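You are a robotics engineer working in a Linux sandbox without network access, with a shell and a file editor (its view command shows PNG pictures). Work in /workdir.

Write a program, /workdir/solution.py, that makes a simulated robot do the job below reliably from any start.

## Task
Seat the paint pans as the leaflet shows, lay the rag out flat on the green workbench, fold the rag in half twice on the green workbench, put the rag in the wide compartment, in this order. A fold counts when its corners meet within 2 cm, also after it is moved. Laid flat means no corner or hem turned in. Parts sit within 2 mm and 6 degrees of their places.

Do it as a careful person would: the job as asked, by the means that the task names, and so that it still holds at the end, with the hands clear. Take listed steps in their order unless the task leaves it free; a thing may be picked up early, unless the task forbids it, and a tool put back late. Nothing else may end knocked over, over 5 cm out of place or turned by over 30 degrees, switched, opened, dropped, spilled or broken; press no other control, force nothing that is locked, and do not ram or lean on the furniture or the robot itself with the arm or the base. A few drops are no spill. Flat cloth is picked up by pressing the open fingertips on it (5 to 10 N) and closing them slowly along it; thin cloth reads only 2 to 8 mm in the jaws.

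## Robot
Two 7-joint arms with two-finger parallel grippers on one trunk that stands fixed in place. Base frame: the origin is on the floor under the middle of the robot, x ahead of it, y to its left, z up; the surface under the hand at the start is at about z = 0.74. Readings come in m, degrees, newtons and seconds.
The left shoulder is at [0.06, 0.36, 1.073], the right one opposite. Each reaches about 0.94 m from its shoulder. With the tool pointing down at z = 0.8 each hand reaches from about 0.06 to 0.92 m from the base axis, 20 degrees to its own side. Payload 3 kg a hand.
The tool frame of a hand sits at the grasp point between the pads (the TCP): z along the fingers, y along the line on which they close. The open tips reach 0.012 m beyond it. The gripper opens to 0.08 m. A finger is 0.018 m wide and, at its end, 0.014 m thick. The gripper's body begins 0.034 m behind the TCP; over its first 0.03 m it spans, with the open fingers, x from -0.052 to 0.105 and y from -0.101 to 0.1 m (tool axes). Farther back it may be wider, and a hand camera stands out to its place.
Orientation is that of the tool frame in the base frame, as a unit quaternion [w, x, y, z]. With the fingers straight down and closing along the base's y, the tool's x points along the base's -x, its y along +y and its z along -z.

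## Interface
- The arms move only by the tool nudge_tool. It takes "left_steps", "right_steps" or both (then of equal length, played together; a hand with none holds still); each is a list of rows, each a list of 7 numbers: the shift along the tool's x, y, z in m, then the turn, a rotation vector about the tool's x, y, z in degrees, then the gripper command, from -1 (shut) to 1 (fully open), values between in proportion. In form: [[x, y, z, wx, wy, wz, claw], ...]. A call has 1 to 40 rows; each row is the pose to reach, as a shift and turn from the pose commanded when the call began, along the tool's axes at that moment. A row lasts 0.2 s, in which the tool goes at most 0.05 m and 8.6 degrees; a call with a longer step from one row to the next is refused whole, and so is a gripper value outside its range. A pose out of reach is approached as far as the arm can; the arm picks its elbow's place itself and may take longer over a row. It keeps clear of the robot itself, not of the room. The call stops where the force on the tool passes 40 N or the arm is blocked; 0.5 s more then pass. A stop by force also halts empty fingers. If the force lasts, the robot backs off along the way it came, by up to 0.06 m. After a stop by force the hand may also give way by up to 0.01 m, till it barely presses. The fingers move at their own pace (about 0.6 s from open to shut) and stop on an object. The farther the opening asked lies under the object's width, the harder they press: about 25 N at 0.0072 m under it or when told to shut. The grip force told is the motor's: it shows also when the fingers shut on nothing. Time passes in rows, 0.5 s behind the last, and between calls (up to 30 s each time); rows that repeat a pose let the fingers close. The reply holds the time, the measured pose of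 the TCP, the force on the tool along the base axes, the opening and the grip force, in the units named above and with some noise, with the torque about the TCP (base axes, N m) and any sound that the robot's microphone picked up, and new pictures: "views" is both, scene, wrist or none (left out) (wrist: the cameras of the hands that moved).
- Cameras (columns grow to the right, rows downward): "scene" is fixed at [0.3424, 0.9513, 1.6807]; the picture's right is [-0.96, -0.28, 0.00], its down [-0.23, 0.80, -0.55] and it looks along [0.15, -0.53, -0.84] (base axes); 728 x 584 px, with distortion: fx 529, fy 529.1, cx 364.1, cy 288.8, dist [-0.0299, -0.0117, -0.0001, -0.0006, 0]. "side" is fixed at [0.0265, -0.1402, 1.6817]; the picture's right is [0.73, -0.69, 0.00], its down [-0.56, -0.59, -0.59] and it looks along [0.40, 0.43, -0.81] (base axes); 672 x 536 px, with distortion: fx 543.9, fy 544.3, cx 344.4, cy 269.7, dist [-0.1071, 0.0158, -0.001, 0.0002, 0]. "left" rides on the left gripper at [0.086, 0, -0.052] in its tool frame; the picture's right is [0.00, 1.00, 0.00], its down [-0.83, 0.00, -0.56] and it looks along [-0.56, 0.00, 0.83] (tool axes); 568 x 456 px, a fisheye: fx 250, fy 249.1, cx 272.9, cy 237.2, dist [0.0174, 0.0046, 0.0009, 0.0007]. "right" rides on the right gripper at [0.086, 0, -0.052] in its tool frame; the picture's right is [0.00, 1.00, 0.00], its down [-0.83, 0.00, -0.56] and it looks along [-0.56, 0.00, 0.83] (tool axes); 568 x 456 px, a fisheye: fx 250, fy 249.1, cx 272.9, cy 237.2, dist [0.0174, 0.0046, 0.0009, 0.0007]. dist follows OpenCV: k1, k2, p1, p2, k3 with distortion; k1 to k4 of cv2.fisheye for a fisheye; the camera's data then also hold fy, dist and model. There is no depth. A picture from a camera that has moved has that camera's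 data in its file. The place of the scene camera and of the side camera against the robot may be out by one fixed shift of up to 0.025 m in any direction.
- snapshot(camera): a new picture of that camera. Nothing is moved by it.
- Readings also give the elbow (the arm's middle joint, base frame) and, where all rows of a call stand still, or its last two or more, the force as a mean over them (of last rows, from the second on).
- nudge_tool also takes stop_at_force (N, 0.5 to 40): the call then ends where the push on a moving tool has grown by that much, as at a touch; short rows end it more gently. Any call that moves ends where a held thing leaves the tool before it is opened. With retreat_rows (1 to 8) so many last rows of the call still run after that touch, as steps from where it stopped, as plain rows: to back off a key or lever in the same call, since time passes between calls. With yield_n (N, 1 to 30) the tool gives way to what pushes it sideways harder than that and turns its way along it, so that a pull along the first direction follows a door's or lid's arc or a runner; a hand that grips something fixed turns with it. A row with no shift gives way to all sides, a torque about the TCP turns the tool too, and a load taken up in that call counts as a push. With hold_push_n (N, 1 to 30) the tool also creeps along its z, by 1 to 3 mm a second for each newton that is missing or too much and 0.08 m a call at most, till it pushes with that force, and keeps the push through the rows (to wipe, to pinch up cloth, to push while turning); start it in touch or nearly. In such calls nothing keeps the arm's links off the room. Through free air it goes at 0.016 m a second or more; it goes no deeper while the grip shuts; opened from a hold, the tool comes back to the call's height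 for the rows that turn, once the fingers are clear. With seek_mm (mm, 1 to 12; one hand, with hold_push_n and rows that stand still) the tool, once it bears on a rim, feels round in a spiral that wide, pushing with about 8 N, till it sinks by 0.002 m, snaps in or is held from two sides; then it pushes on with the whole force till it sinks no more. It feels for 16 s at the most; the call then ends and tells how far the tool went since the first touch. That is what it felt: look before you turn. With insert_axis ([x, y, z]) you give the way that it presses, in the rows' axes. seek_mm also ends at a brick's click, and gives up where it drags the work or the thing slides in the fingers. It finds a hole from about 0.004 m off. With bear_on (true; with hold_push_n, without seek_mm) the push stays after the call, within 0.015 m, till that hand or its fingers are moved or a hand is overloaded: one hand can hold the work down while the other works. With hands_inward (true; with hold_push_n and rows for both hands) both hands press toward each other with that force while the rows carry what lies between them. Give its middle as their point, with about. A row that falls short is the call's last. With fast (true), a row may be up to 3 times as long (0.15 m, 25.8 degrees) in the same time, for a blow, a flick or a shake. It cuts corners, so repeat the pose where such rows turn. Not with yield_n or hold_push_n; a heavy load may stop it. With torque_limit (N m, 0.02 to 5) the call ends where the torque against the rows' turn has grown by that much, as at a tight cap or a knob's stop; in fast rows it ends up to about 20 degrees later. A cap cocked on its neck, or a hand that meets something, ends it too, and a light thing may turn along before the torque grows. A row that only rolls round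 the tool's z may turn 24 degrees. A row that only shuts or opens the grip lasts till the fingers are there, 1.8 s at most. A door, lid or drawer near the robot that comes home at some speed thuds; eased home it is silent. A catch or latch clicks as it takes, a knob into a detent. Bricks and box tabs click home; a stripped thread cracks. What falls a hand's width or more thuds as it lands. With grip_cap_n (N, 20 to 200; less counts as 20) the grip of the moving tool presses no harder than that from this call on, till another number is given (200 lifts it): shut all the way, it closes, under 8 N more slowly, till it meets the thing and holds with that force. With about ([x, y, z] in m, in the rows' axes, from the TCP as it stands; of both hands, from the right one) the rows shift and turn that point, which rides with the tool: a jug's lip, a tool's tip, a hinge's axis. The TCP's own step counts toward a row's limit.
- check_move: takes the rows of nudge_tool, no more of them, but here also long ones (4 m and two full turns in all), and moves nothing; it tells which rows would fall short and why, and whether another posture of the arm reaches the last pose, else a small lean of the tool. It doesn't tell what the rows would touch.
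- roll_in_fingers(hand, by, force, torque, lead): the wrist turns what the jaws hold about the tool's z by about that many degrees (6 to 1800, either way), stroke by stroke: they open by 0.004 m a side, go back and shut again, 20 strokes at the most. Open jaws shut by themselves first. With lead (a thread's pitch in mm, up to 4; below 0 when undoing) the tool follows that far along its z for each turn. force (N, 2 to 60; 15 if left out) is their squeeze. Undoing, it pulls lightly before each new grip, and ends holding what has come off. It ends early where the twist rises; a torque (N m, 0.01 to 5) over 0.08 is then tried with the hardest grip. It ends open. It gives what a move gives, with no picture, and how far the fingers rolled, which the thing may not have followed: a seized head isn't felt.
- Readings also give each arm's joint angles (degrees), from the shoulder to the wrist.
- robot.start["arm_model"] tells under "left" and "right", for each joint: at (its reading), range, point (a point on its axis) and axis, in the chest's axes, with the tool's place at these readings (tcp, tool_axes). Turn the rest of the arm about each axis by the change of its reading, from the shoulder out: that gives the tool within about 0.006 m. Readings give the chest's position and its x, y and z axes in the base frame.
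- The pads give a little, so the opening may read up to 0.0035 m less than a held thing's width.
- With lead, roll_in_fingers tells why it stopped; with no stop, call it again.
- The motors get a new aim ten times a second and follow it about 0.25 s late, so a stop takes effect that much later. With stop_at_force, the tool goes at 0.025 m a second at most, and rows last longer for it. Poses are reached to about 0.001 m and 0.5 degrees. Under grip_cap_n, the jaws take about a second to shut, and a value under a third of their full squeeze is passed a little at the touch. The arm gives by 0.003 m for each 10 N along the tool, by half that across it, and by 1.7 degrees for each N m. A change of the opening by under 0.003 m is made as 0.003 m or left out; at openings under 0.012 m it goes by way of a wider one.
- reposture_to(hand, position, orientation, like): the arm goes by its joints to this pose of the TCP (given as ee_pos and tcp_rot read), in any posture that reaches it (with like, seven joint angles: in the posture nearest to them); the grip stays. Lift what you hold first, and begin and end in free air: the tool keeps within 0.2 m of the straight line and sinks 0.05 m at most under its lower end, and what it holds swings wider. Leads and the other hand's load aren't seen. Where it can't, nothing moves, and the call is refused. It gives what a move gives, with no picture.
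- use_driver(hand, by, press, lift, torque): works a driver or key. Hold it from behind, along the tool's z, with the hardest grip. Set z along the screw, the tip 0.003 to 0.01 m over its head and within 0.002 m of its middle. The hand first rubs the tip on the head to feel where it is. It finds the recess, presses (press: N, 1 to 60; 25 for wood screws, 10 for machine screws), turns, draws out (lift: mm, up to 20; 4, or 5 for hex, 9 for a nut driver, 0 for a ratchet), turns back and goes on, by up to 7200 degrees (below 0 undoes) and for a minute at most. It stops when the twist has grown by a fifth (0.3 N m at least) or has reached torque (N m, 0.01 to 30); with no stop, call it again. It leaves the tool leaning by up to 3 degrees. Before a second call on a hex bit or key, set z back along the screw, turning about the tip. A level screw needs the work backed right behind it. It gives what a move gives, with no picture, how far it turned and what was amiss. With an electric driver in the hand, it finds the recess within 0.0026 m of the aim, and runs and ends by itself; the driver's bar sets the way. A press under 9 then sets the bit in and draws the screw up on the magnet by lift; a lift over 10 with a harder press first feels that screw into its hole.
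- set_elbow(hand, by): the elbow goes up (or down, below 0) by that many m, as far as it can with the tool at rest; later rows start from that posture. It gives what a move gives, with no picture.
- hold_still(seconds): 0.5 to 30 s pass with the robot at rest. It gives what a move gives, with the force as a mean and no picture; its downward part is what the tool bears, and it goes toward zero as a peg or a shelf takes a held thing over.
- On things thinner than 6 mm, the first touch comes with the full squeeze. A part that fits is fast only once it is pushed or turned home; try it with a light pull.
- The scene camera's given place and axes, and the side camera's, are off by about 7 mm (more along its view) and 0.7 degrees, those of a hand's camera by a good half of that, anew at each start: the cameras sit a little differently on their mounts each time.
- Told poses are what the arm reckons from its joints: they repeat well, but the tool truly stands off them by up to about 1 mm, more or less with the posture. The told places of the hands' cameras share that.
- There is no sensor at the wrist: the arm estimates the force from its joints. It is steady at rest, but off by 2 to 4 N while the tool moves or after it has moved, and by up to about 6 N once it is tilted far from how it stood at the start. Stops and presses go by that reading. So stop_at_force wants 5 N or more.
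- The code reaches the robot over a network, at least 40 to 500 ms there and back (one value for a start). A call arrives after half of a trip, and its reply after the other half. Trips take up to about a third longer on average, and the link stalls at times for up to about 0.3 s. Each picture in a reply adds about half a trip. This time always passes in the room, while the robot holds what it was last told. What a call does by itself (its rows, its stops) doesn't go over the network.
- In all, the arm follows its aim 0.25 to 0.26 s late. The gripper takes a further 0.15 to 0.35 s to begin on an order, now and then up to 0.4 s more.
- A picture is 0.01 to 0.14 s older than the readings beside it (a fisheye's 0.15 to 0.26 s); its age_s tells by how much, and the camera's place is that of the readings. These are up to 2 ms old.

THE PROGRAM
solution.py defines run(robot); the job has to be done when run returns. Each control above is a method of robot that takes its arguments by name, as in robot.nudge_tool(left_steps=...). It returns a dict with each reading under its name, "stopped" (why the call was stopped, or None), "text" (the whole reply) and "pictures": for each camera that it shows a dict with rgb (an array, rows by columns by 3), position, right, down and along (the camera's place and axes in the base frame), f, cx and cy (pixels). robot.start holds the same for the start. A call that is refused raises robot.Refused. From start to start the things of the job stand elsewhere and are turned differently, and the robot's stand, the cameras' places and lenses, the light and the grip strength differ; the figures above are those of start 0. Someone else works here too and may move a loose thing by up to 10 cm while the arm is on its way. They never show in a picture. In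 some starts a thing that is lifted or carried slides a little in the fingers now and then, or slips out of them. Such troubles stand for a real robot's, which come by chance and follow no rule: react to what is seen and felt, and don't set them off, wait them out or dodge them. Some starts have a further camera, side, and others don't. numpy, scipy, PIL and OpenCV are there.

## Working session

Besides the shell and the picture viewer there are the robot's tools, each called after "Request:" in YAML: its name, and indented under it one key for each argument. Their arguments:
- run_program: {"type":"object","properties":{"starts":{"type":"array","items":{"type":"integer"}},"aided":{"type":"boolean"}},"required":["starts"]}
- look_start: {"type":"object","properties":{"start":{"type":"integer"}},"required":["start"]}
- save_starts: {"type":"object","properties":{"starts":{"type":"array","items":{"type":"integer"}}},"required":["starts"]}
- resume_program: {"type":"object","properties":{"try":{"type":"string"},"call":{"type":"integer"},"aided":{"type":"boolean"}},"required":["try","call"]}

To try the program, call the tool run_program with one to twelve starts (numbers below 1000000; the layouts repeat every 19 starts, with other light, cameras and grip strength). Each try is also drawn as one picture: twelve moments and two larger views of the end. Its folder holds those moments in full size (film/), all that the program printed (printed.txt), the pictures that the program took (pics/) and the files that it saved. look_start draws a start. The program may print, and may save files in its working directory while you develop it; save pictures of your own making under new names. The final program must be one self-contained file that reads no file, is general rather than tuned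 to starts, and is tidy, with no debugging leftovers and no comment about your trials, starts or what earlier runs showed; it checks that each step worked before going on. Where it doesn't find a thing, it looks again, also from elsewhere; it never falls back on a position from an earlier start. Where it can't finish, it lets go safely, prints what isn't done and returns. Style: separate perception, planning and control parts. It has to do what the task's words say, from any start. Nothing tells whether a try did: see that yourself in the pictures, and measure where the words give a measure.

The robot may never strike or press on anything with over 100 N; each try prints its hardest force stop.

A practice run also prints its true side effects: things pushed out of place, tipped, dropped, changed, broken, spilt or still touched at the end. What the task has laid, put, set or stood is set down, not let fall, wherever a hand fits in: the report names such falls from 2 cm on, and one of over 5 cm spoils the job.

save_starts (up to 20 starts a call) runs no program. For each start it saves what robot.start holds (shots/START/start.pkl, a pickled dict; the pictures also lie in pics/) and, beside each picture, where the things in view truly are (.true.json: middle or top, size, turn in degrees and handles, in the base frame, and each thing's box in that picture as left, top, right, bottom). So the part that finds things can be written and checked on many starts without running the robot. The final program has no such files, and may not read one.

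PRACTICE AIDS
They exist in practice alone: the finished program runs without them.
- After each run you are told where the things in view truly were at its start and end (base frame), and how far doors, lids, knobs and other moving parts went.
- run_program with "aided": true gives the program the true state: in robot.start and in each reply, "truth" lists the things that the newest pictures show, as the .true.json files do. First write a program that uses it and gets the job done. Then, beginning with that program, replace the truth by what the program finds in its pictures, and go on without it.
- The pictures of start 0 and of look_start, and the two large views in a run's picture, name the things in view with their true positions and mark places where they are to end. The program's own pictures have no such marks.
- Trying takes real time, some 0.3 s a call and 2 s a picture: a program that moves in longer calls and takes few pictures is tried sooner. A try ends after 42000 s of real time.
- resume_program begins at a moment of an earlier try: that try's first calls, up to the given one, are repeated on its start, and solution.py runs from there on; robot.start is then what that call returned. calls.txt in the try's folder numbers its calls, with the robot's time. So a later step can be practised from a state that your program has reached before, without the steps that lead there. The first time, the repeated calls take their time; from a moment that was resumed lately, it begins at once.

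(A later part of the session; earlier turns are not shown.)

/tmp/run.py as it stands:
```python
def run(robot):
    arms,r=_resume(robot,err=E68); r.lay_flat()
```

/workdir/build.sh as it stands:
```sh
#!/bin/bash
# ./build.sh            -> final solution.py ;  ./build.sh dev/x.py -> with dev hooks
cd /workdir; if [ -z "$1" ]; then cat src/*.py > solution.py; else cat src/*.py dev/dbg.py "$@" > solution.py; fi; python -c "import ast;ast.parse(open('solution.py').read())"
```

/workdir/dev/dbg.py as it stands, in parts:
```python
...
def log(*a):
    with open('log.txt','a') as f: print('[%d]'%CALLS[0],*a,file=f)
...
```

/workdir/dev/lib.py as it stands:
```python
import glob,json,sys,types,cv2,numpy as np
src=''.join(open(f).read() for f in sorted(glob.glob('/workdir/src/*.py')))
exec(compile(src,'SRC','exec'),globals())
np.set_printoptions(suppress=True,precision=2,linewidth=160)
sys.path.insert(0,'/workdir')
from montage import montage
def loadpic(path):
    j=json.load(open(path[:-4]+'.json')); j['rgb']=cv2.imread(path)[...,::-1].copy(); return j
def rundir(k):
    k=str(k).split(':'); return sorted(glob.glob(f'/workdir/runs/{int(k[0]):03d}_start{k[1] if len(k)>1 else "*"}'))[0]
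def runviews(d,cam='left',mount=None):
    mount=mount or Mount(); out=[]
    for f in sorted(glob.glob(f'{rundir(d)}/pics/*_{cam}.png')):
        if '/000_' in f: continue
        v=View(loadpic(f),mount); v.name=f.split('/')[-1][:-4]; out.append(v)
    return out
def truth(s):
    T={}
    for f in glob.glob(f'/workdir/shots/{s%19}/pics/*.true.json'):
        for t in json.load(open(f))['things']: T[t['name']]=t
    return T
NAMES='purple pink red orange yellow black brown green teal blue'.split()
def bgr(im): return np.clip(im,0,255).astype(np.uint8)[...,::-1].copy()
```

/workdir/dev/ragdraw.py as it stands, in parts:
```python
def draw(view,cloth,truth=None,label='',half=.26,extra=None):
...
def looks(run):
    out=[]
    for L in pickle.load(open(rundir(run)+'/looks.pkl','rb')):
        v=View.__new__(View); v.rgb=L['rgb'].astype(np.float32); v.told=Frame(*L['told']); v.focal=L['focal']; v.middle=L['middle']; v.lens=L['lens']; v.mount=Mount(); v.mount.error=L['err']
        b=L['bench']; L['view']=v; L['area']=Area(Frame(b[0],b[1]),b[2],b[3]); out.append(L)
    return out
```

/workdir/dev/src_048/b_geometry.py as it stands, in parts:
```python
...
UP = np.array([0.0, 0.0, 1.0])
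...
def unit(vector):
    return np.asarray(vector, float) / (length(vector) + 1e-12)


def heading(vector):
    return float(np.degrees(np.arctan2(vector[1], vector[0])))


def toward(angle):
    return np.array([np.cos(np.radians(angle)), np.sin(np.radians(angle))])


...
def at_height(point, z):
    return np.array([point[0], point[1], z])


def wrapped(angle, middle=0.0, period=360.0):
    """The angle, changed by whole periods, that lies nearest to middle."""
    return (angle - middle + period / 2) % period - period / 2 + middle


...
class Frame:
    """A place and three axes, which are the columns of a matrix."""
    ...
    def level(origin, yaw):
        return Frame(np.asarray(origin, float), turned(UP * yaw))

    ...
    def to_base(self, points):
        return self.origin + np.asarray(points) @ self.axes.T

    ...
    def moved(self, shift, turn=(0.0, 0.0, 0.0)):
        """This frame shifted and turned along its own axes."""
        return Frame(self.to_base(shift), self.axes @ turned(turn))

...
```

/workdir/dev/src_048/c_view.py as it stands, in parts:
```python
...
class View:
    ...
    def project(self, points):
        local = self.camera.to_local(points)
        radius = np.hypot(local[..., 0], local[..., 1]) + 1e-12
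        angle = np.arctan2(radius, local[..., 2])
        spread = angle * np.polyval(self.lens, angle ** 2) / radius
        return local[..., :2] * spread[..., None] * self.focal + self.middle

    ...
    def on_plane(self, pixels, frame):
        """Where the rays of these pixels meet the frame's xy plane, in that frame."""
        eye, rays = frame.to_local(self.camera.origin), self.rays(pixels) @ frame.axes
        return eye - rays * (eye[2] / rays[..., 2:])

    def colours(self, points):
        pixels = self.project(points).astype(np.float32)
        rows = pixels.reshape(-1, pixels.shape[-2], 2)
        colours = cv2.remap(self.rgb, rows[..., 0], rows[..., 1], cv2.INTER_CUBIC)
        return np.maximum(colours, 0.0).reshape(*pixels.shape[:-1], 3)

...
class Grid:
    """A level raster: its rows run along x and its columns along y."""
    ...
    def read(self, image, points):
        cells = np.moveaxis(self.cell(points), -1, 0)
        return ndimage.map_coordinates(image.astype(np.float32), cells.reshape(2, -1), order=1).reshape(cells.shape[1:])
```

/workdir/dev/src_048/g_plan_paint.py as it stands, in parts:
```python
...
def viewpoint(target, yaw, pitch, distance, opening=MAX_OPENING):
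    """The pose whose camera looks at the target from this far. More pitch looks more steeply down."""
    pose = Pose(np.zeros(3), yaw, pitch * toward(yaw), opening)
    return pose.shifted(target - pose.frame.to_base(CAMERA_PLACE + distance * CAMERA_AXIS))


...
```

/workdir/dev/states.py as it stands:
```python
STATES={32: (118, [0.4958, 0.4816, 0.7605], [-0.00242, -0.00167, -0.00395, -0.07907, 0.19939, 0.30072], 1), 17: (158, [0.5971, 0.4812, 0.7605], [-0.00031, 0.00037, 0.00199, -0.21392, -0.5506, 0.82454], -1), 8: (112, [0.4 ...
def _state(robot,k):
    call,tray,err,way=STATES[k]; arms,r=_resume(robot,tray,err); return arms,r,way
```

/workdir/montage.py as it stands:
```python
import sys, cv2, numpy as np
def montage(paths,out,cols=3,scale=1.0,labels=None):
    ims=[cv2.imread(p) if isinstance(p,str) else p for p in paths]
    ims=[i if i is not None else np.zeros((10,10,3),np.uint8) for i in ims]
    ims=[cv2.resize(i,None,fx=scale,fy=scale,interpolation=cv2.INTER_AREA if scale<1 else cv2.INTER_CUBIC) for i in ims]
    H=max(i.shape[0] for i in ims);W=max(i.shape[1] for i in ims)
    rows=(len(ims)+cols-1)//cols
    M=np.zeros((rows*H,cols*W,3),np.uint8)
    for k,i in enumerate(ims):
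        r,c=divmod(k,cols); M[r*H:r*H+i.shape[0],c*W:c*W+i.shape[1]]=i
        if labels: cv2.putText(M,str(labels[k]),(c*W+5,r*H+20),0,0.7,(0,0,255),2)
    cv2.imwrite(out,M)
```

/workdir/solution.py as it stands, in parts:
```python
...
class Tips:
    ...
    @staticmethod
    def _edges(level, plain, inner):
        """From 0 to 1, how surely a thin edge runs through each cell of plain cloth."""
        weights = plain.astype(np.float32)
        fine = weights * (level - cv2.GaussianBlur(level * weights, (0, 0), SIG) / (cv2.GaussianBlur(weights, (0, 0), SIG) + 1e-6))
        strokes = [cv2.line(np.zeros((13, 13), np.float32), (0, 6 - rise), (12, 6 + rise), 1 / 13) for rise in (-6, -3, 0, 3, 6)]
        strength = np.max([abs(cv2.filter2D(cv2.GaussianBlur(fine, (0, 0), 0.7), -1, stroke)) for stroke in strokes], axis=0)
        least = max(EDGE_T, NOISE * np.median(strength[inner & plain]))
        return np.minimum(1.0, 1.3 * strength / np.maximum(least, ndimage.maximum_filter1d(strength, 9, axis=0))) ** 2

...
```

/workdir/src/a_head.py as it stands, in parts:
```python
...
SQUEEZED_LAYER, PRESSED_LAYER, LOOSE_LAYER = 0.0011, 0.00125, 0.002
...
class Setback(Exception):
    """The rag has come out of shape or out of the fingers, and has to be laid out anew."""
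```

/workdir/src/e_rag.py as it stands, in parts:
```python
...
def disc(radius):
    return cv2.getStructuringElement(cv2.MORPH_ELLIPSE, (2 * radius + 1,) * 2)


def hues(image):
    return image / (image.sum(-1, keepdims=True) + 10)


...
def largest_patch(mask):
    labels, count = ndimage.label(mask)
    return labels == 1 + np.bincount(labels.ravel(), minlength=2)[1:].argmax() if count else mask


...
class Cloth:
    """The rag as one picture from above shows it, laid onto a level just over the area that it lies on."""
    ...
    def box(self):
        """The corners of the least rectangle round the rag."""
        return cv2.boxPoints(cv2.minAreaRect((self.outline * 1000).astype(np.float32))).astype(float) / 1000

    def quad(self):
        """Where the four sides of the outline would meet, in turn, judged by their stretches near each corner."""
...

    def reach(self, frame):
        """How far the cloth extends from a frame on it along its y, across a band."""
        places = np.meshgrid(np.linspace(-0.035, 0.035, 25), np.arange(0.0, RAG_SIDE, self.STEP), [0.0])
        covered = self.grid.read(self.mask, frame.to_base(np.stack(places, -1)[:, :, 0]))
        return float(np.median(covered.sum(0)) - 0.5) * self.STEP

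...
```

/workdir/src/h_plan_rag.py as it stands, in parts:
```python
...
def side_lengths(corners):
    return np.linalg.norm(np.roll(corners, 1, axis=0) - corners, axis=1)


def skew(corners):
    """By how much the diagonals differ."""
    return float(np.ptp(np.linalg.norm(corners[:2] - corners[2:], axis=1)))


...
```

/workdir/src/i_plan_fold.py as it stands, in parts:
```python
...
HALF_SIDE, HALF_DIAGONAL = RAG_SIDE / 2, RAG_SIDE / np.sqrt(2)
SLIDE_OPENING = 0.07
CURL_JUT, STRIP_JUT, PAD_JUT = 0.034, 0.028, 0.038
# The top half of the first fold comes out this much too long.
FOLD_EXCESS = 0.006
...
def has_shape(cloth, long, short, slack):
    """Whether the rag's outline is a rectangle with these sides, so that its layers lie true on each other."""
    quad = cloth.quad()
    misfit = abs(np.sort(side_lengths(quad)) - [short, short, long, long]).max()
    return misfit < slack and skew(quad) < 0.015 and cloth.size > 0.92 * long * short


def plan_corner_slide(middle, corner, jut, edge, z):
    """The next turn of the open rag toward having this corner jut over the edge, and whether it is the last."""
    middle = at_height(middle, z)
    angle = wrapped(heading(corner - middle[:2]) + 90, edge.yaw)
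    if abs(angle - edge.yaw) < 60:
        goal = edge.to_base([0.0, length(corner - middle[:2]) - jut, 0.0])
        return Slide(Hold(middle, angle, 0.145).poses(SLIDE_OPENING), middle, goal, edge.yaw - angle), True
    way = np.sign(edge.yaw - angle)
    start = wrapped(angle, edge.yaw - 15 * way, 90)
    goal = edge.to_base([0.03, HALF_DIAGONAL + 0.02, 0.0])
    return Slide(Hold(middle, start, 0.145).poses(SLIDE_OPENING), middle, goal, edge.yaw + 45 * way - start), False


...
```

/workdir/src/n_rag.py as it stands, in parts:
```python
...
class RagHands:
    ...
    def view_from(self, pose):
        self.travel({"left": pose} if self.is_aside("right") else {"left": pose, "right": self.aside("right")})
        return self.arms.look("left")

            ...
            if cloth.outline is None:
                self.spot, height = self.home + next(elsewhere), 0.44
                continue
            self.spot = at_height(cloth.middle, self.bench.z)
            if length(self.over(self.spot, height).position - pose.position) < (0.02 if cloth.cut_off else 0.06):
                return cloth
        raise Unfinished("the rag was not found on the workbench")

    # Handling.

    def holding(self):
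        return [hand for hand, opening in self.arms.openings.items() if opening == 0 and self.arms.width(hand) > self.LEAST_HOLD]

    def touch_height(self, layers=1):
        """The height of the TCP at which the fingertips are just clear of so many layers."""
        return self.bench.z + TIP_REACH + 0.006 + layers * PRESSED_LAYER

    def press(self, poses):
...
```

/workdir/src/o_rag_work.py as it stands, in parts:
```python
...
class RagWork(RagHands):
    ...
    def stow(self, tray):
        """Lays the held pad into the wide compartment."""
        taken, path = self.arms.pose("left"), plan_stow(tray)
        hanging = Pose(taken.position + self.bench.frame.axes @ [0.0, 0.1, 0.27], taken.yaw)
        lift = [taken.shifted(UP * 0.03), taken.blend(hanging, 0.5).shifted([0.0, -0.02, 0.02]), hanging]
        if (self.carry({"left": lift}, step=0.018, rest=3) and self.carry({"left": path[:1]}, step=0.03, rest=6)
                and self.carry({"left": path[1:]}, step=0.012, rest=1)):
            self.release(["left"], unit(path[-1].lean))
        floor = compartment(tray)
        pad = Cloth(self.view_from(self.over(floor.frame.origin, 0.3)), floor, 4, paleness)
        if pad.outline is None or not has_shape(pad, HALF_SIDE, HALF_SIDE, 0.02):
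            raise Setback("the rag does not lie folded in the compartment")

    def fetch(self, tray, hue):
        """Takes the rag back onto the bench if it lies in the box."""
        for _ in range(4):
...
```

```bash
cd /workdir && cat > dev/stowed_test.py <<'E'
exec(open('/workdir/dev/lib.py').read()); exec(open('/workdir/dev/ragdraw.py').read())
ims=[]
for run in sys.argv[1:]:
  for d in sorted(glob.glob(f'/workdir/runs/{int(run):03d}_start*')):
    s=d.split('start')[-1]
    for L in [L for L in looks(f'{run}:{s}') if L['tag']=='== stowed'][:1]:
        c=Cloth(L['view'],L['area'],4,paleness)
        if c.outline is None: print(s,'none'); continue
        q=c.quad(); b=c.box()
        print(s,'size %.2f'%(c.size/HALF_SIDE**2),np.round(side_lengths(q)*1e3),np.round(side_lengths(b)[:2]*1e3),'skew %.0f'%(skew(q)*1e3),c.cut_off,has_shape(c,HALF_SIDE,HALF_SIDE,.02))
        im=draw(L['view'],c,None,s,.135,[(p,(255,0,255)) for p in q]); ims.append(im)
montage(ims,'v/a.png',8,.66)
E
python dev/stowed_test.py 58 59
```

```text
38 size 0.98 [150. 153. 159. 155.] [159. 157.] skew 4 False True
41 size 0.97 [151. 151. 156. 155.] [158. 156.] skew 0 False True
43 size 0.99 [159. 157. 152. 156.] [159. 160.] skew 0 False True
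45 size 0.98 [151. 160. 157. 157.] [156. 162.] skew 5 False True
46 size 0.98 [153. 158. 156. 155.] [157. 159.] skew 1 False True
47 size 1.00 [146. 169. 158. 151.] [159. 167.] skew 15 False False
50 size 0.98 [154. 151. 154. 158.] [157. 160.] skew 0 False True
51 size 0.99 [154. 152. 157. 156.] [159. 158.] skew 5 False True
52 size 0.99 [151. 153. 158. 157.] [160. 159.] skew 1 False True
54 size 0.98 [149. 154. 157. 157.] [160. 157.] skew 2 False True
55 size 0.98 [150. 152. 153. 161.] [157. 162.] skew 2 False True
56 size 0.97 [149. 154. 154. 158.] [154. 162.] skew 0 False True
57 size 1.00 [155. 149. 156. 157.] [160. 160.] skew 3 False True
58 size 1.00 [152. 154. 156. 158.] [160. 161.] skew 0 False True
59 size 1.00 [157. 153. 154. 160.] [159. 161.] skew 1 False True
61 size 1.00 [160. 148. 153. 157.] [161. 158.] skew 3 False True
63 size 0.97 [155. 139. 164. 164.] [163. 160.] skew 4 False True
64 size 0.97 [152. 151. 154. 157.] [154. 159.] skew 1 False True
66 size 0.92 [116. 149. 157. 153.] [162. 157.] skew 26 False False
67 size 0.98 [154. 156. 152. 155.] [158. 161.] skew 1 False True
68 size 1.00 [149. 159. 157. 155.] [161. 160.] skew 0 False True
69 size 0.97 [152. 148. 153. 160.] [157. 159.] skew 4 False True
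71 size 0.98 [149. 154. 157. 156.] [161. 156.] skew 7 False True
74 size 0.97 [152. 151. 157. 157.] [159. 159.] skew 7 False True
```

View /workdir/v/a.png

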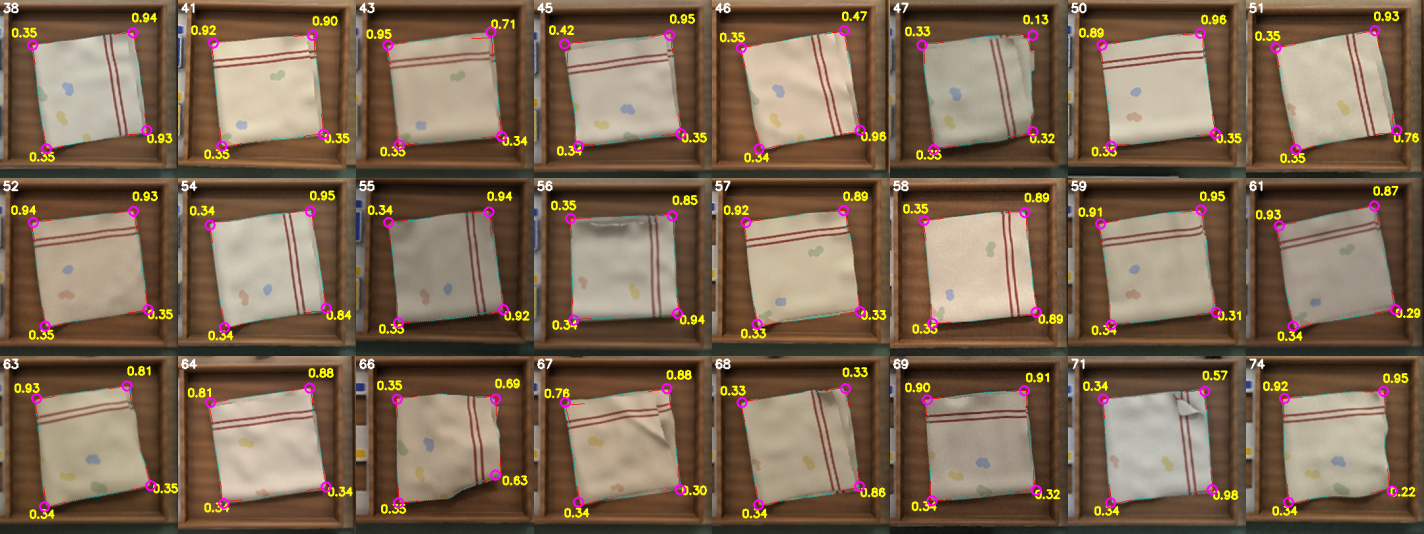

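```bash
cd /workdir && cat > src/f_tips.py <<'E'


class Tips:
    """The corner of the folded rag where its tips meet, as a close picture shows it on the ground.

    The corner's frame has its x along the diagonal, into the rag. Seen aslant from outside, a raised
    tip seems to lie farther in, so that its height adds to the gap.
    """

    STEP = 0.0005

    def __init__(self, view, corner):
        spots = Grid([0.025, 0.0], np.array([0.045, 0.03]), 0.0, self.STEP).points()
        image = view.colours(corner.to_base(spots))
        smooth = cv2.GaussianBlur(image, (0, 0), 1.0)
        inner = spots[..., 0] > 0.045
        tint = np.linalg.norm(hues(smooth) - np.median(hues(smooth)[inner], axis=0), axis=-1)
        cloth = ((tint < 0.03) & (smooth[..., 0] > 0.5 * np.median(smooth[inner, 0]))).astype(np.uint8)
        cloth = cv2.morphologyEx(cv2.morphologyEx(cloth, cv2.MORPH_OPEN, disc(2)), cv2.MORPH_CLOSE, disc(8))
        cloth = np.logical_or.accumulate(largest_patch(cloth > 0) | inner)
        marks = cv2.morphologyEx((cloth & (tint > 0.025)).astype(np.uint8), cv2.MORPH_OPEN, disc(1))
        edges = self._edges(np.log(image.sum(-1) + 20), cloth & (cv2.dilate(marks, disc(4)) == 0), inner)
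        edges[~cloth] = -1.0
        edges[cloth.argmax(0), np.arange(cloth.shape[1])] = 1.0
        # The top layer ends at the innermost line of edges, so depth is favoured as far as a tip may lie.
        depth = np.cumsum(cloth, axis=0) * self.STEP
        gains = edges + 0.4 * np.sqrt(np.minimum(depth / 0.03, 1.0)) - 20 * np.maximum(0.0, depth - 0.035)
        self.outline, self.border = (spots[rows, np.arange(len(rows)), :2] for rows in (cloth.argmax(0), self._best_line(gains)))

    @property
    def points(self):
        """The top layer's tip, and those of the layers that jut out from under it."""
        lines = [(self.border, 0)] + [(self.outline, angle) for angle in (-22, 0, 22)]
        return np.array([line[(line @ toward(angle)).argmin()] for line, angle in lines])

    @property
    def gap(self):
        return float(np.linalg.norm(self.points[:, None] - self.points, axis=-1).max())

    @staticmethod
    def _edges(level, plain, inner):
        """From 0 to 1, how surely a thin edge runs through each cell of plain cloth."""
        weights = plain.astype(np.float32)
        coarse = cv2.GaussianBlur(level * weights, (0, 0), 2.0) / (cv2.GaussianBlur(weights, (0, 0), 2.0) + 1e-6)
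        fine = cv2.GaussianBlur(weights * (level - coarse), (0, 0), 0.7)
        strokes = [cv2.line(np.zeros((13, 13), np.float32), (0, 6 - rise), (12, 6 + rise), 1 / 13) for rise in (-6, -3, 0, 3, 6)]
        strength = np.max([abs(cv2.filter2D(fine, -1, stroke)) for stroke in strokes], axis=0)
        least = max(0.008, 4 * np.median(strength[inner]))
        return np.minimum(1.0, 1.3 * strength / np.maximum(least, ndimage.maximum_filter1d(strength, 9, axis=0))) ** 2

    @staticmethod
    def _best_line(gains):
        """The row in each column of the unbroken line across the raster that gains most."""
        steps, totals, moves = np.arange(-3, 4), gains[:, 0], []
        for column in gains.T[1:]:
            options = np.array([np.roll(totals, -step) - 0.3 * max(0, abs(step) - 1) for step in steps])
            totals = options.max(0) + column
            moves.append(steps[options.argmax(0)])
        rows = [totals.argmax()]
        for move in moves[::-1]:
            rows.append((rows[-1] + move[rows[-1]]) % len(gains))
        return rows[::-1]
E
python - <<'E'
s=open('src/f_tips.py').read()
s=s.replace("least = max(0.008, 4 * np.median(strength[inner]))","least = max(0.008, 4 * np.median(strength[plain]))").replace("def _edges(level, plain, inner)","def _edges(level, plain)").replace("(cv2.dilate(marks, disc(4)) == 0), inner)","(cv2.dilate(marks, disc(4)) == 0))")
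open('src/f_tips.py','w').write(s)
E
cat > dev/tips_test.py <<'E'
exec(open('/workdir/dev/lib.py').read()); exec(open('/workdir/dev/ragdraw.py').read())
# tips_test.py RUN:TAG...   (pairs of slanted, steep views)
ims=[]; res=[]
for spec in sys.argv[1:]:
  run,tag=spec.split(':')
  for d in sorted(glob.glob(f'/workdir/runs/{int(run):03d}_start*')):
    s=d.split('start')[-1]; Ls=[L for L in looks(f'{run}:{s}') if L['tag']==tag]
    for pair in zip(Ls[::2],Ls[1::2]):
      es=[]
      for L in pair:
        T=L['truth'][0]; v=L['view']
        if 'corner' in L: corner=Frame(*L['corner']).moved([0,0,0],UP*(0 if L.get('diag') else 45))
        else: corner=Frame.level(at_height(T[(T[:,:2]@toward(-45)).argmin()]+[.002,.001,0],.757),-52)
        t=Tips(v,corner); A=v.on_plane(v.project(T),corner)[:,:2]; G=lambda P: np.linalg.norm(P[:,None]-P,axis=-1).max()*1e3
        spots=Grid([0.025, 0.0], np.array([0.045, 0.03]), 0.0, t.STEP).points(); im=v.colours(corner.to_base(spots))
        out=bgr(im*200/np.percentile(im,90)); out=cv2.resize(out[20:140],None,fx=2,fy=2,interpolation=cv2.INTER_CUBIC)
        P=lambda q: tuple(int(x) for x in (((np.asarray(q)[:2]-spots[0,0,:2])/t.STEP-[20,0]+.5)*2)[::-1])
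        for p in t.border[::2]: cv2.circle(out,P(p),0,(255,60,0),-1)
        for p in A: cv2.circle(out,P(p),2,(255,0,255),-1)
        for p in t.points: cv2.circle(out,P(p),5,(0,255,255),1)
        cv2.putText(out,'%s G%d A%d e%d'%(s,round(G(T)),round(G(A)),round(t.gap*1e3)),(4,14),0,.5,(255,255,255),1); ims.append(out); es.append(t.gap*1e3)
      res.append('%s:%.0f/%.0f'%(s,G(T),np.mean(es)))
print(' '.join(res))
montage(ims,'v/a.png',10,.6)
E
./build.sh; python dev/tips_test.py 58:close 59:close 59:padc; sed -n 1,200p src/b_geometry.py | grep -n "def \|class "
```

```text
38:19/18 41:15/18 43:13/18 45:12/21 46:22/24 47:42/48 50:9/12 51:14/16 52:7/8 54:11/13 55:13/14 56:20/22 57:14/11 58:12/10 59:12/11 61:15/14 63:17/10 64:13/16 66:21/18 67:22/24 68:37/22 69:9/11 71:53/24 74:22/21 57:13/9 58:16/5 59:11/8 61:14/9 63:10/10 64:14/16 66:18/8 67:17/21 68:30/30 69:9/10 71:52/41 74:17/18
10:def length(vector):
14:def unit(vector):
18:def heading(vector):
22:def toward(angle):
26:def square_to(vector):
30:def crossing(first, second):
36:def at_height(point, z):
40:def wrapped(angle, middle=0.0, period=360.0):
45:def turned(rotation_vector):
50:class Frame:
56:    def level(origin, yaw):
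60:    def yaw(self):
64:    def tilt(self):
67:    def to_base(self, points):
70:    def to_local(self, points):
73:    def moved(self, shift, turn=(0.0, 0.0, 0.0)):
77:    def carrying(self, other):
80:    def inverse(self):
85:class Pose:
98:    def of(frame, near_yaw, opening=None):
105:    def frame(self):
109:    def shifted(self, shift):
112:    def backed(self, distance):
115:    def at(self, z):
118:    def opened(self, opening):
121:    def blend(self, other, share):
122:        def mix(a, b):
```

```bash
cd /workdir && python - <<'E'
s=open('src/f_tips.py').read()
s=s.replace("np.median(strength[plain])","np.median(strength[inner & plain])").replace("def _edges(level, plain)","def _edges(level, plain, inner)").replace("(cv2.dilate(marks, disc(4)) == 0))","(cv2.dilate(marks, disc(4)) == 0), inner)")
open('src/f_tips.py','w').write(s)
E
./build.sh; python dev/tips_test.py 58:close 59:close 59:padc; cat src/h_plan_rag.py | sed -n 1,281p
```

```text
38:19/18 41:15/19 43:13/18 45:12/18 46:22/26 47:42/36 50:9/9 51:14/16 52:7/8 54:11/13 55:13/14 56:20/22 57:14/11 58:12/10 59:12/12 61:15/14 63:17/10 64:13/16 66:21/18 67:22/24 68:37/35 69:9/11 71:53/24 74:22/20 57:13/9 58:16/5 59:11/8 61:14/9 63:10/10 64:14/16 66:18/8 67:17/21 68:30/29 69:9/10 71:52/44 74:17/24


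# ======================================================================================
# Planning: the rag
# ======================================================================================

# Ways of laying hanging cloth down. Each station: advance, height of the TCP over the bench, lean.
# They set out shallowly, so that the lower end is drawn along and does not tuck under.
HEM_LAY = ((-0.235, 0.32, 27), (-0.225, 0.295, 27), (-0.125, 0.26, 18), (-0.025, 0.16, 9), (0.105, 0.05, 0), (0.115, 0.02, 0))
LONG_LAY = ((-0.235, 0.385, 29), (-0.225, 0.36, 29), (-0.105, 0.265, 18), (-0.015, 0.17, 9), (0.105, 0.05, 0), (0.115, 0.02, 0))
# The way of fingers that press a corner down: inset, height.
TAMPING = ((0.036, 0.05), (0.036, 0.012), (0.015, 0.001))
SETBACK = 0.022
CORNER_SLACK, CURL_SLACK = 0.008, 0.0075


def overhead(point, height, yaw=0.0):
    """The pose whose camera looks straight down on a point, with the fingers out of the way."""
    pose = Pose(np.zeros(3), yaw, 16 * toward(yaw), MAX_OPENING)
    return pose.shifted(point + UP * height - pose.frame.to_base(CAMERA_PLACE))


def easiest_yaw(hand, offset):
    """The yaw in the middle of the wrist's range, for a hand at this offset from its shoulder."""
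    return heading(offset) - 45 * SIDES[hand]


def within_reach(hand, shoulder, pose, period=360.0):
    """The pose with its yaw in the wrist's range, or None if the arm can't take it."""
    offset = (pose.position - shoulder)[:2]
    easiest = easiest_yaw(hand, offset)
    yaw = wrapped(pose.yaw, easiest, period)
    return replace(pose, yaw=yaw) if abs(yaw - easiest) < 148 and 0.365 < length(offset) < 0.8 else None


def hands_apart(poses):
    """The gap between the bodies of the two grippers."""
    left, right = poses.values()
    return min(float(Block(a.frame, (-0.052, -0.101, -0.1), (0.105, 0.101, -0.034)).distance(
        b.frame.to_base(hand_points(MAX_OPENING))).min()) for a, b in ((left, right), (right, left)))


@dataclass(frozen=True)
class Hold:
    """Both hands facing each other across a middle. At angle 0 the left one is on the +y side.

    The splay leans them apart; the lean tips both along the direction of the angle.
    """
    middle: np.ndarray
    angle: float
    half: float
    splay: float = 0.0
    lean: float = 0.0

    @staticmethod
    def of(poses):
        left, right = poses["left"], poses["right"]
        line = (left.position - right.position)[:2]
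        return Hold((left.position + right.position) / 2, wrapped(heading(line) - 90), length(line) / 2, float(left.lean @ unit(line)))

    def poses(self, opening=None):
        forward = toward(self.angle)
        across = square_to(forward)
        return {hand: Pose(self.middle + at_height(side * self.half * across, 0.0), self.angle - 90 * side,
                           self.lean * forward + side * self.splay * across, opening)
                for hand, side in (("left", 1), ("right", -1))}

    def at(self, z):
        return replace(self, middle=at_height(self.middle, z))

    def swung_to(self, other):
        """The holds on the way to another one, close enough to keep the hands' distance."""
        count = 1 + int(abs(other.angle - self.angle) / 12)
        return [replace(other, middle=self.middle + (other.middle - self.middle) * share,
                        angle=self.angle + (other.angle - self.angle) * share) for share in np.arange(1, count + 1) / count]

    def laying(self, stations, way, bench):
        """The holds that lay the cloth from here, forward if way is 1 and backward if it is -1."""
        return [replace(self, middle=at_height(self.middle[:2] + way * advance * toward(self.angle), bench + height),
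                        lean=way * lean) for advance, height, lean in stations]


def paths_of(holds, opening=None):
    return {hand: [hold.poses(opening)[hand] for hold in holds] for hand in ("left", "right")}


@dataclass(frozen=True)
class Pinch:
    """Where one hand or both take the rag, and on which side of them its free edge lies."""
    poses: dict
    outward: np.ndarray
    score: float
    is_hem: bool = False


def hem_pose(corner, other, z):
    """The pose that takes a corner closing across the side that leads toward the other one."""
    along = max(corner.sides, key=lambda side: side @ (other.point - corner.point))
    inward = square_to(along) * np.sign(square_to(along) @ corner.inward)
    setback = max(SETBACK, 0.005 + 0.048 / np.tan(np.radians(np.clip(corner.angle, 45, 89))))
    return Pose(at_height(corner.point + setback * along + 0.029 * inward, z), heading(along), opening=0.043), inward


def end_pose(cloth, corner, along, z):
    """The pose nearest to a jutting end that has both fingers on the cloth, closing across a line."""
    across = square_to(along)
    pads = np.array([a * along + b * across for a in (-0.012, 0.0, 0.012) for b in (-0.028, -0.018, 0.018, 0.028)])
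    steps = sorted(product(np.arange(0.022, 0.09, 0.003), np.arange(-0.045, 0.046, 0.003)), key=length)
    spots = corner.point + np.array(steps) @ np.array([along, across])
    on_cloth = cloth.grid.read(cloth.mask, spots[:, None] + pads).min(1) > 0.5
    return Pose(at_height(spots[on_cloth.argmax()], z), heading(along), opening=0.046) if on_cloth.any() else None


def is_under_forearm(poses, shoulders):
    """Whether the left hand stands where the right arm has to pass low over it."""
    if len(poses) < 2:
        return False
    arm = unit((poses["right"].position - shoulders["right"])[:2])
    offset = (poses["left"].position - poses["right"].position)[:2]
    return offset @ arm < -0.06 and offset @ square_to(arm) < 0.175


def paired(left, right, shoulders):
    """The two poses fitted to the arms, leaning apart if they must, or None."""
    line = (left.position - right.position)[:2]
    if line[1] < 0.08 and length(line) < 0.215:
        return None
    for splay in (0.0, 12.0):
        poses = {hand: within_reach(hand, shoulders[hand], replace(pose, lean=side * splay * unit(line)))
                 for hand, pose, side in (("left", left, 1), ("right", right, -1))}
        if None not in poses.values() and hands_apart(poses) > 0.015:
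            return poses
    return None


def hem_pinch(left, right, shoulders, z):
    """The way to take two corners as the ends of one hem, or None."""
    span, angle = length(left.point - right.point), wrapped(heading(left.point - right.point) - 90)
    if not 0.17 < span < RAG_SIDE + 0.03 or abs(angle) > 100:
        return None
    (left_pose, left_in), (right_pose, right_in) = hem_pose(left, right, z), hem_pose(right, left, z)
    poses = paired(left_pose, right_pose, shoulders)
    if poses is None:
        return None
    askew = np.array([wrapped(left_pose.yaw - angle + 90), wrapped(right_pose.yaw - angle - 90)])
    fit = np.exp(-(askew @ askew) / 55 ** 2 - (max(0.0, RAG_SIDE - 0.012 - span) / 0.11) ** 2 - (angle / 300) ** 2)
    fit *= 1.0 if left_in @ right_in > 0 else 0.3
    return Pinch(poses, -unit(left_in + right_in), float(fit * np.sqrt((left.trust + 0.06) * (right.trust + 0.06))), True)


def stretch_pinch(cloth, left, right, shoulders, z):
    """The way to take any two ends of the rag and stretch it between them, or None."""
    line, span = unit(left.point - right.point), length(left.point - right.point)
    angle = wrapped(heading(line) - 90)
    if span < 0.14 or abs(angle) > 100 or left.inward @ line > -0.2 or right.inward @ line < 0.2:
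        return None
    ends = end_pose(cloth, left, unit(left.inward - 2 * line), z), end_pose(cloth, right, unit(right.inward + 2 * line), z)
    poses = None if None in ends else paired(*ends, shoulders)
    if poses is None:
        return None
    aside = (cloth.outline - left.point) @ square_to(line)
    outward = square_to(line) * (1 if aside.max() < -aside.min() else -1)
    is_long_fold = span > RAG_SIDE + 0.03 and min(aside.max(), -aside.min()) < 0.06
    worth = min(span, RAG_SIDE) / RAG_SIDE * ((left.trust + 0.15) * (right.trust + 0.15)) ** 0.25
    return Pinch(poses, outward, float(0.25 * worth * np.exp(-(angle / 200) ** 2) * (0.3 if is_long_fold else 1.0)))


def lone_pinches(pose, outward, shoulders, score):
    """The ways in which one hand can take this pose."""
    reached = {hand: pose and within_reach(hand, shoulder, pose, period=180) for hand, shoulder in shoulders.items()}
    return [Pinch({hand: pose}, outward, score) for hand, pose in reached.items() if pose]


def inner_pose(cloth, corner, z):
    """The pose well inside a corner, where the fingers take only the top layer, or None if it is off the cloth."""
    spot = corner.point + 0.075 * corner.inward
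    is_inside = cloth.grid.read(cloth.mask, spot[None])[0] > 0.5 and cloth.gaps([spot])[0] > 0.025
    return Pose(at_height(spot, z), heading(corner.inward) + 90, opening=0.043) if is_inside else None


class Progress:
    """What the work of opening the rag has come to so far."""

    def __init__(self):
        self.drawn = np.zeros(2)
        self.sizes = []
        self.missed = []

    def stalled(self, cloth):
        """How many lays in a row have set out from a rag about as open as this."""
        return sum(1 for _ in takewhile(lambda size: abs(size - cloth.size) < 0.06 * RAG_SIDE ** 2, reversed(self.sizes)))

    def note_lay(self, cloth, pinch, drawn):
        self.sizes = self.sizes + [cloth.size] if len(pinch.poses) == 2 else []
        self.drawn, self.missed = drawn, []


def plan_opening(cloth, progress, shoulders, obstacles, z):
    """The pinch most likely to open the rag further: by a hem if one shows, else by two ends.

    Of like hems the one is preferred that hung free the last time, since that lands clean.
    Places where the fingers have just missed the cloth are shunned. A rag that stays doubled
    is lifted by its top layer alone, so that the others fall away.
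    """
    stalled = progress.stalled(cloth)

    def merit(pinch):
        value = pinch.score * (1 - min(0.85, 0.15 + 0.22 * stalled) * (pinch.outward @ progress.drawn))
        for hand, pose in pinch.poses.items():
            reach = length((pose.position - shoulders[hand])[:2])
            value *= np.exp(-(max(0.0, reach - 0.75, 0.41 - reach) / 0.06) ** 2)
            value *= 0.35 ** sum(length(pose.position - place) < 0.02 for place in progress.missed)
        return value * (0.4 if is_under_forearm(pinch.poses, shoulders) else 1.0)

    def has_room(pinch):
        return all(cloth.area.holds(pose.position, 0.03) and clearance(pose, obstacles) > 0.005 for pose in pinch.poses.values())

    corners, pinches = cloth.corners(), []
    for corner in corners:
        pinches += lone_pinches(end_pose(cloth, corner, corner.inward, z), -corner.inward, shoulders, 0.01 * (1 + corner.trust))
        if stalled >= 3 and cloth.size < 0.75 * RAG_SIDE ** 2:
            pinches += lone_pinches(inner_pose(cloth, corner, z), -corner.inward, shoulders, 3 * (0.3 + corner.trust))
    for left, right in permutations(corners, 2):
        pinches += [hem_pinch(left, right, shoulders, z), stretch_pinch(cloth, left, right, shoulders, z)]
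    return max(filter(has_room, filter(None, pinches)), key=merit, default=None)


def plan_lone_lay(hand, pinch, shoulder, home):
    """The poses that draw the rag out aslant over its home from one hand, free edge first."""
    forward, taken = toward(home.yaw - 40), pinch.poses[hand]
    side = 1 if pinch.outward @ toward(taken.yaw + 90) > 0 else -1
    yaw = wrapped(heading(forward) - 90 * side, easiest_yaw(hand, home.origin - shoulder))
    return [Pose(home.origin + at_height(advance * forward, height), yaw, lean * forward) for advance, height, lean in LONG_LAY], forward


def side_lengths(corners):
    return np.linalg.norm(np.roll(corners, 1, axis=0) - corners, axis=1)


def skew(corners):
    """By how much the diagonals differ."""
    return float(np.ptp(np.linalg.norm(corners[:2] - corners[2:], axis=1)))


def is_open(cloth):
    """Whether the rag lies in one layer, though its corners and hems may stand up or be turned in."""
    box = cloth.box()
    return cloth.size > 0.94 * RAG_SIDE ** 2 and abs(side_lengths(box) - RAG_SIDE).max() < 0.014 and cloth.gaps(box).max() < 0.034


def is_whole(cloth):
    """Whether the rag has its whole size and straight sides."""
    quad = cloth.quad()
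    hems = np.concatenate([quad + share * (np.roll(quad, 1, axis=0) - quad) for share in np.linspace(0.1, 0.9, 40)])
    return (cloth.size > 0.97 * RAG_SIDE ** 2 and side_lengths(quad).min() > RAG_SIDE - 0.016 and skew(quad) < 0.015
            and cloth.gaps(hems).max() < 0.012)


def is_flat(cloth):
    """Whether the rag is whole and has sharp corners, so that nothing is turned in."""
    return is_whole(cloth) and cloth.gaps(cloth.quad()).max() < CORNER_SLACK


def turned_corners(cloth):
    """Of a rag that lies open but for its corners: where those belong that are turned in."""
    if not is_open(cloth) or cloth.size < 0.96 * RAG_SIDE ** 2:
        return []
    box = cloth.box()
    return list(box[(cloth.gaps(box) > CORNER_SLACK + 0.007) | (cloth.gaps(cloth.quad()) >= CORNER_SLACK)])


def curled_corners(cloth, other_view):
    """The corners whose tips stand up."""
    return [corner for corner in cloth.box() if cloth.tip_height(corner, other_view) > CURL_SLACK]


def plan_tamp(corner, inward, shoulders, z):
    """The hand that best reaches a corner, and the poses in which its shut fingers come over it from inside."""
    hand = min(shoulders, key=lambda hand: abs(length(corner - shoulders[hand][:2]) - 0.6))
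    yaw = wrapped(heading(inward), -20.0 * SIDES[hand], 90)
    return hand, [Pose(at_height(corner + inset * inward, z + rise), yaw, opening=0.0) for inset, rise in TAMPING]
```

```bash
cd /workdir && python - <<'E'
s=open('src/e_rag.py').read()
s=s.replace('''    def reach(self, frame):''','''    def corner_frame(self, angle):
        """A frame on the corner that points this way, with x along the diagonal into the rag."""
        quad = self.quad()
        before, corner, after = np.roll(quad, 1 - (quad @ toward(angle)).argmax(), axis=0)[:3]
        return Frame.level(at_height(corner, self.area.z + LOOSE_LAYER), heading(unit(before - corner) + unit(after - corner)))

    def reach(self, frame):''')
open('src/e_rag.py','w').write(s)
s=open('src/i_plan_fold.py').read()
s=s.replace('''def plan_corner_slide(''','''def plan_tip_views(corner):
    """The poses that look closely at a corner from outside: aslant, and steeply."""
    target, yaw = corner.to_base([0.0085, 0.0, 0.004]), wrapped(corner.yaw, -90)
    return [viewpoint(target, yaw, pitch, distance) for pitch, distance in ((-15, 0.125), (26, 0.15))]


def plan_corner_slide(''')
s=s.replace('''SLIDE_OPENING = 0.07
''','''SLIDE_OPENING = 0.07
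MOST_GAP = 0.0195
''')
open('src/i_plan_fold.py','w').write(s)
s=open('src/n_rag.py').read()
s=s.replace('''    # Handling.
''','''    def tip_gap(self, pad, corner_heading):
        """How far apart the four tips of the folded rag lie."""
        corner = pad.corner_frame(corner_heading)
        return float(np.mean([Tips(self.view_from(pose), corner).gap for pose in plan_tip_views(corner)]))

    # Handling.
''')
open('src/n_rag.py','w').write(s)
s=open('src/o_rag_work.py').read()
s=s.replace('''            raise Setback("the rag does not lie folded in the compartment")
''','''            raise Setback("the rag does not lie folded in the compartment")
        if self.tip_gap(pad, tray.yaw + 135) > MOST_GAP:
            raise Setback("the rag is in the compartment, but its corners do not meet")
''')
open('src/o_rag_work.py','w').write(s)
E
grep -n -B3 -A3 "^ *290\b\|^ *533\b" runs/059_start71/calls.txt | cut -c1-260; grep -n -i "stop" runs/059_start71/printed.txt | cut -c1-400; cat dev/dbg.py
```

```text
287-287 867.4 s nudge_tool
288-288 868.2 s nudge_tool
289-289 869.7 s nudge_tool
290:290 870.6 s nudge_tool
291-291 872.3 s nudge_tool
292-292 876.3 s nudge_tool
293-293 876.5 s snapshot
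--
530-530 1510.7 s nudge_tool
531-531 1513.1 s nudge_tool
532-532 1513.9 s nudge_tool
533:533 1515.9 s nudge_tool
534-534 1518.9 s nudge_tool
535-535 1520.1 s nudge_tool
536-536 1524.3 s nudge_tool


# ---------------- dev only ----------------
import time as _time, pickle as _pickle
np.set_printoptions(suppress=True,precision=2,linewidth=170)
_T0=_time.time(); NAMES='purple pink red orange yellow black brown green teal blue'.split()
TRUTH={}; CALLS=[0]
class _Spy:
    def __init__(s,r): s._r=r; s.start=r.start; s.Refused=r.Refused; s._t(r.start)
    def _t(s,rep):
        for t in rep.get('truth') or []:
            o=TRUTH.get(t['name'])
            if o and t['name'] in ('paint leaflet','sketch box','paint board','blue t-shirt') and length(np.subtract(o['middle'],t['middle']))>.0021: log('   MOVED',t['name'],o['middle'],t['middle'])
            TRUTH[t['name']]=t
    def __getattr__(s,n):
        def f(**kw):
            rep=getattr(s._r,n)(**kw); CALLS[0]+=1; s._t(rep)
            st=rep.get('stopped') or ''
            if st and 'changed by as much' not in st: log('   stopped:',st[8:90])
            if 'passed its limit' in st: log('   FORCE',n,{k:v for k,v in kw.items() if 'steps' not in k},[(h,rep[h+'_ee_pos'],rep[h+'_ft_force'],rep[h+'_joint angles']) for h in SIDES])
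            for ln in rep['text'].split('\n'):
                if 'short' in ln and not rep.get('stopped'): log('   SHORT',ln[:260])
                if 'sound' in ln or 'heard' in ln: log('   SOUND',ln[:100])
            s.rep=rep
            return rep
        return f
def log(*a):
    with open('log.txt','a') as f: print('[%d]'%CALLS[0],*a,file=f)
def traced(cls,name,after=None,before=None):
    f=getattr(cls,name)
    def g(self,*a,**k):
        if before: before(self,*a)
        r=f(self,*a,**k)
        if after: after(self,r,*a)
        return r
    setattr(cls,name,g)
```

```bash
cd /workdir && sed -n 284,288p runs/059_start71/calls.txt | cut -c1-200; grep -n -B8 -A4 "FORCE" runs/059_start71/log.txt | cut -c1-420; grep -n "draw\|pull" dev/src_before_q/o_rag_work.py | head
```

```text
284 861.3 s nudge_tool
285 863.6 s nudge_tool
286 865.0 s nudge_tool
287 867.4 s nudge_tool
288 868.2 s nudge_tool
61-[252]   plan hem 0.79 out [-0.1  1. ]
62-[257]   pinch True l [681 252 759] y-178 w2.3 r [413 243 759] y5 w2.5  c2@36 c3@38
63-[266] look 16 L1 size 0.98 [304 312 317 294]  open 0.98 0.766 ears OPEN [3 3 5 6] z [ 1 26  1  2] t 810
64-[266]   slide [549 114] [514 148] -90
65-[275] UNWIND left [-22.8, -28.5, -0.9, 155.1, -0.6, 53.3, -53.2]
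66-[277] look 17 L1 size 0.98 [314 311 300 302]  open 0.99 0.768 ears OPEN [4 4 7 3] z [ 1 28  1  2] t 842
67-[277]   slide [515 147] [484  71] -47
68-[290]    stopped: in row 2 (left hand): the force on the tool passed its limit at 62 N (the readings
69:[290]    FORCE nudge_tool {'hold_push_n': 12} [('left', [0.4837, 0.2259, 0.7542], [-0.3, -0.4, 1.4], [-13.4, 28.4, 23.1, 142.0, -43.6, 15.9, -40.4]), ('right', [0.4844, -0.0877, 0.7544], [-0.5, 1.1, 0.2], [47.3, 30.7, -11.6, 133.2, 20.8, 17.6, -72.4])]
70-[293] look 18 L1 size 0.96 [317 318 318 314] cut open 0.98 0.751 ears  t 876
71-[293]   plan hem 0.86 out [0.7 0.7]
72-[298]   pinch True l [483 251 759] y-42 w2.5 r [675  65 759] y138 w2.3  c3@37 c2@36
73-[307] look 19 L1 size 0.99 [297 305 312 317]  open 0.98 0.766 ears OPEN [6 3 4 5] z [ 1 26  3  1] t 916
--
112-[492]   plan hem 0.22 out [-1.  -0.1]
113-[497]   pinch True l [479 259 759] y-88 w3.5 r [484  37 759] y96 w5.1  c0@39 c1@21
114-[507] look 39 L1 size 0.95 [288 302 315 299]  open 0.95 0.759 ears OPEN [4 3 7 0] z [ 1 19  4 11] t 1443
115-[507]   plan hem 0.98 out [1. 0.]
116-[512]   pinch True l [684 207 759] y-86 w3.5 r [674 -61 759] y87 w2.3  c3@30 c2@37
117-[521] look 40 L1 size 0.99 [291 308 313 316]  open 0.98 0.76 ears OPEN [6 3 6 1] z [ 2 20  3  8] t 1486
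118-[521]   slide [619 122] [484  72] 47
119-[533]    stopped: in row 4 (left hand): the force on the tool passed its limit at 41 N (the readings
120:[533]    FORCE nudge_tool {'hold_push_n': 12} [('left', [0.4838, 0.2258, 0.7538], [-1.3, 0.4, 6.6], [-23.9, 31.7, 32.0, 140.6, -54.6, 19.6, -32.5]), ('right', [0.484, -0.0881, 0.7544], [1.4, 0.5, -0.6], [22.6, 30.1, 7.9, 133.7, -13.9, 16.7, -47.2])]
121-[539] UNWIND left [-22.7, -28.2, -1.1, 154.9, -0.5, 53.5, -53.5]
122-[541] look 41 L1 size 1.00 [315 313 316 318]  open 1.0 0.767 ears FLAT [1 3 4 6] z [ 2 27  2  8] t 1533
123-[541]   tamp
124-[556] look 42 L1 size 1.00 [314 314 316 318]  open 1.0 0.765 ears FLAT [1 3 3 6] z [ 1 25  3  7] t 1568grep: dev/src_before_q/o_rag_work.py: No such file or directory
```

```bash
cd /workdir && cat go.sh && ./go.sh "dev/hooks_rag.py" '
    arms,r=_resume(robot,(.497,.5305,.7605),[-0.00123,-0.0003,-0.00288,-0.73245,0.26328,0.05537])
    arms.openings={"left":.045,"right":0.}
    def st(tag):
        d=arms.reading; log(tag,_sp(arms.pose("left")),np.round(arms.pose("left").lean,1),d["left_ft_force"],d["left_joint angles"],d["left_elbow"],d["stopped"])
    st("start")
    arms.grip(["left"],None,rows=4,hold_push_n=12); st("pressed")
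    p=arms.pose("left")
    arms.go("left",*[p.shifted([0,.008*k,0]) for k in range(1,10)],rest=1,hold_push_n=12); st("drawn"); log(arms.reading["text"][:900])
    robot.snapshot(camera="scene")
' && tail -15 solution.py
```

```text
#!/bin/bash
# go.sh "files" 'body of run'
cd /workdir; printf 'def run(robot):\n    %s\n' "$2" > /tmp/run.py; ./build.sh dev/hooks_rag.py dev/states.py $1 /tmp/run.py
traced(RagWork,'uncurl',None,lambda s,*a: log('  uncurl'))
traced(RagWork,'turn_out',None,lambda s,*a: log('  turn out'))
traced(RagWork,'draw',None,lambda s,*a: log('  draw',s.arms.reading['left_joint angles']))
def run(robot):
    
    arms,r=_resume(robot,(.497,.5305,.7605),[-0.00123,-0.0003,-0.00288,-0.73245,0.26328,0.05537])
    arms.openings={"left":.045,"right":0.}
    def st(tag):
        d=arms.reading; log(tag,_sp(arms.pose("left")),np.round(arms.pose("left").lean,1),d["left_ft_force"],d["left_joint angles"],d["left_elbow"],d["stopped"])
    st("start")
    arms.grip(["left"],None,rows=4,hold_push_n=12); st("pressed")
    p=arms.pose("left")
    arms.go("left",*[p.shifted([0,.008*k,0]) for k in range(1,10)],rest=1,hold_push_n=12); st("drawn"); log(arms.reading["text"][:900])
    robot.snapshot(camera="scene")
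```

```bash
cd /workdir && ./build.sh dev/hooks_rag.py /tmp/run.py && grep -c "^def _resume" solution.py
```

```text
1
```

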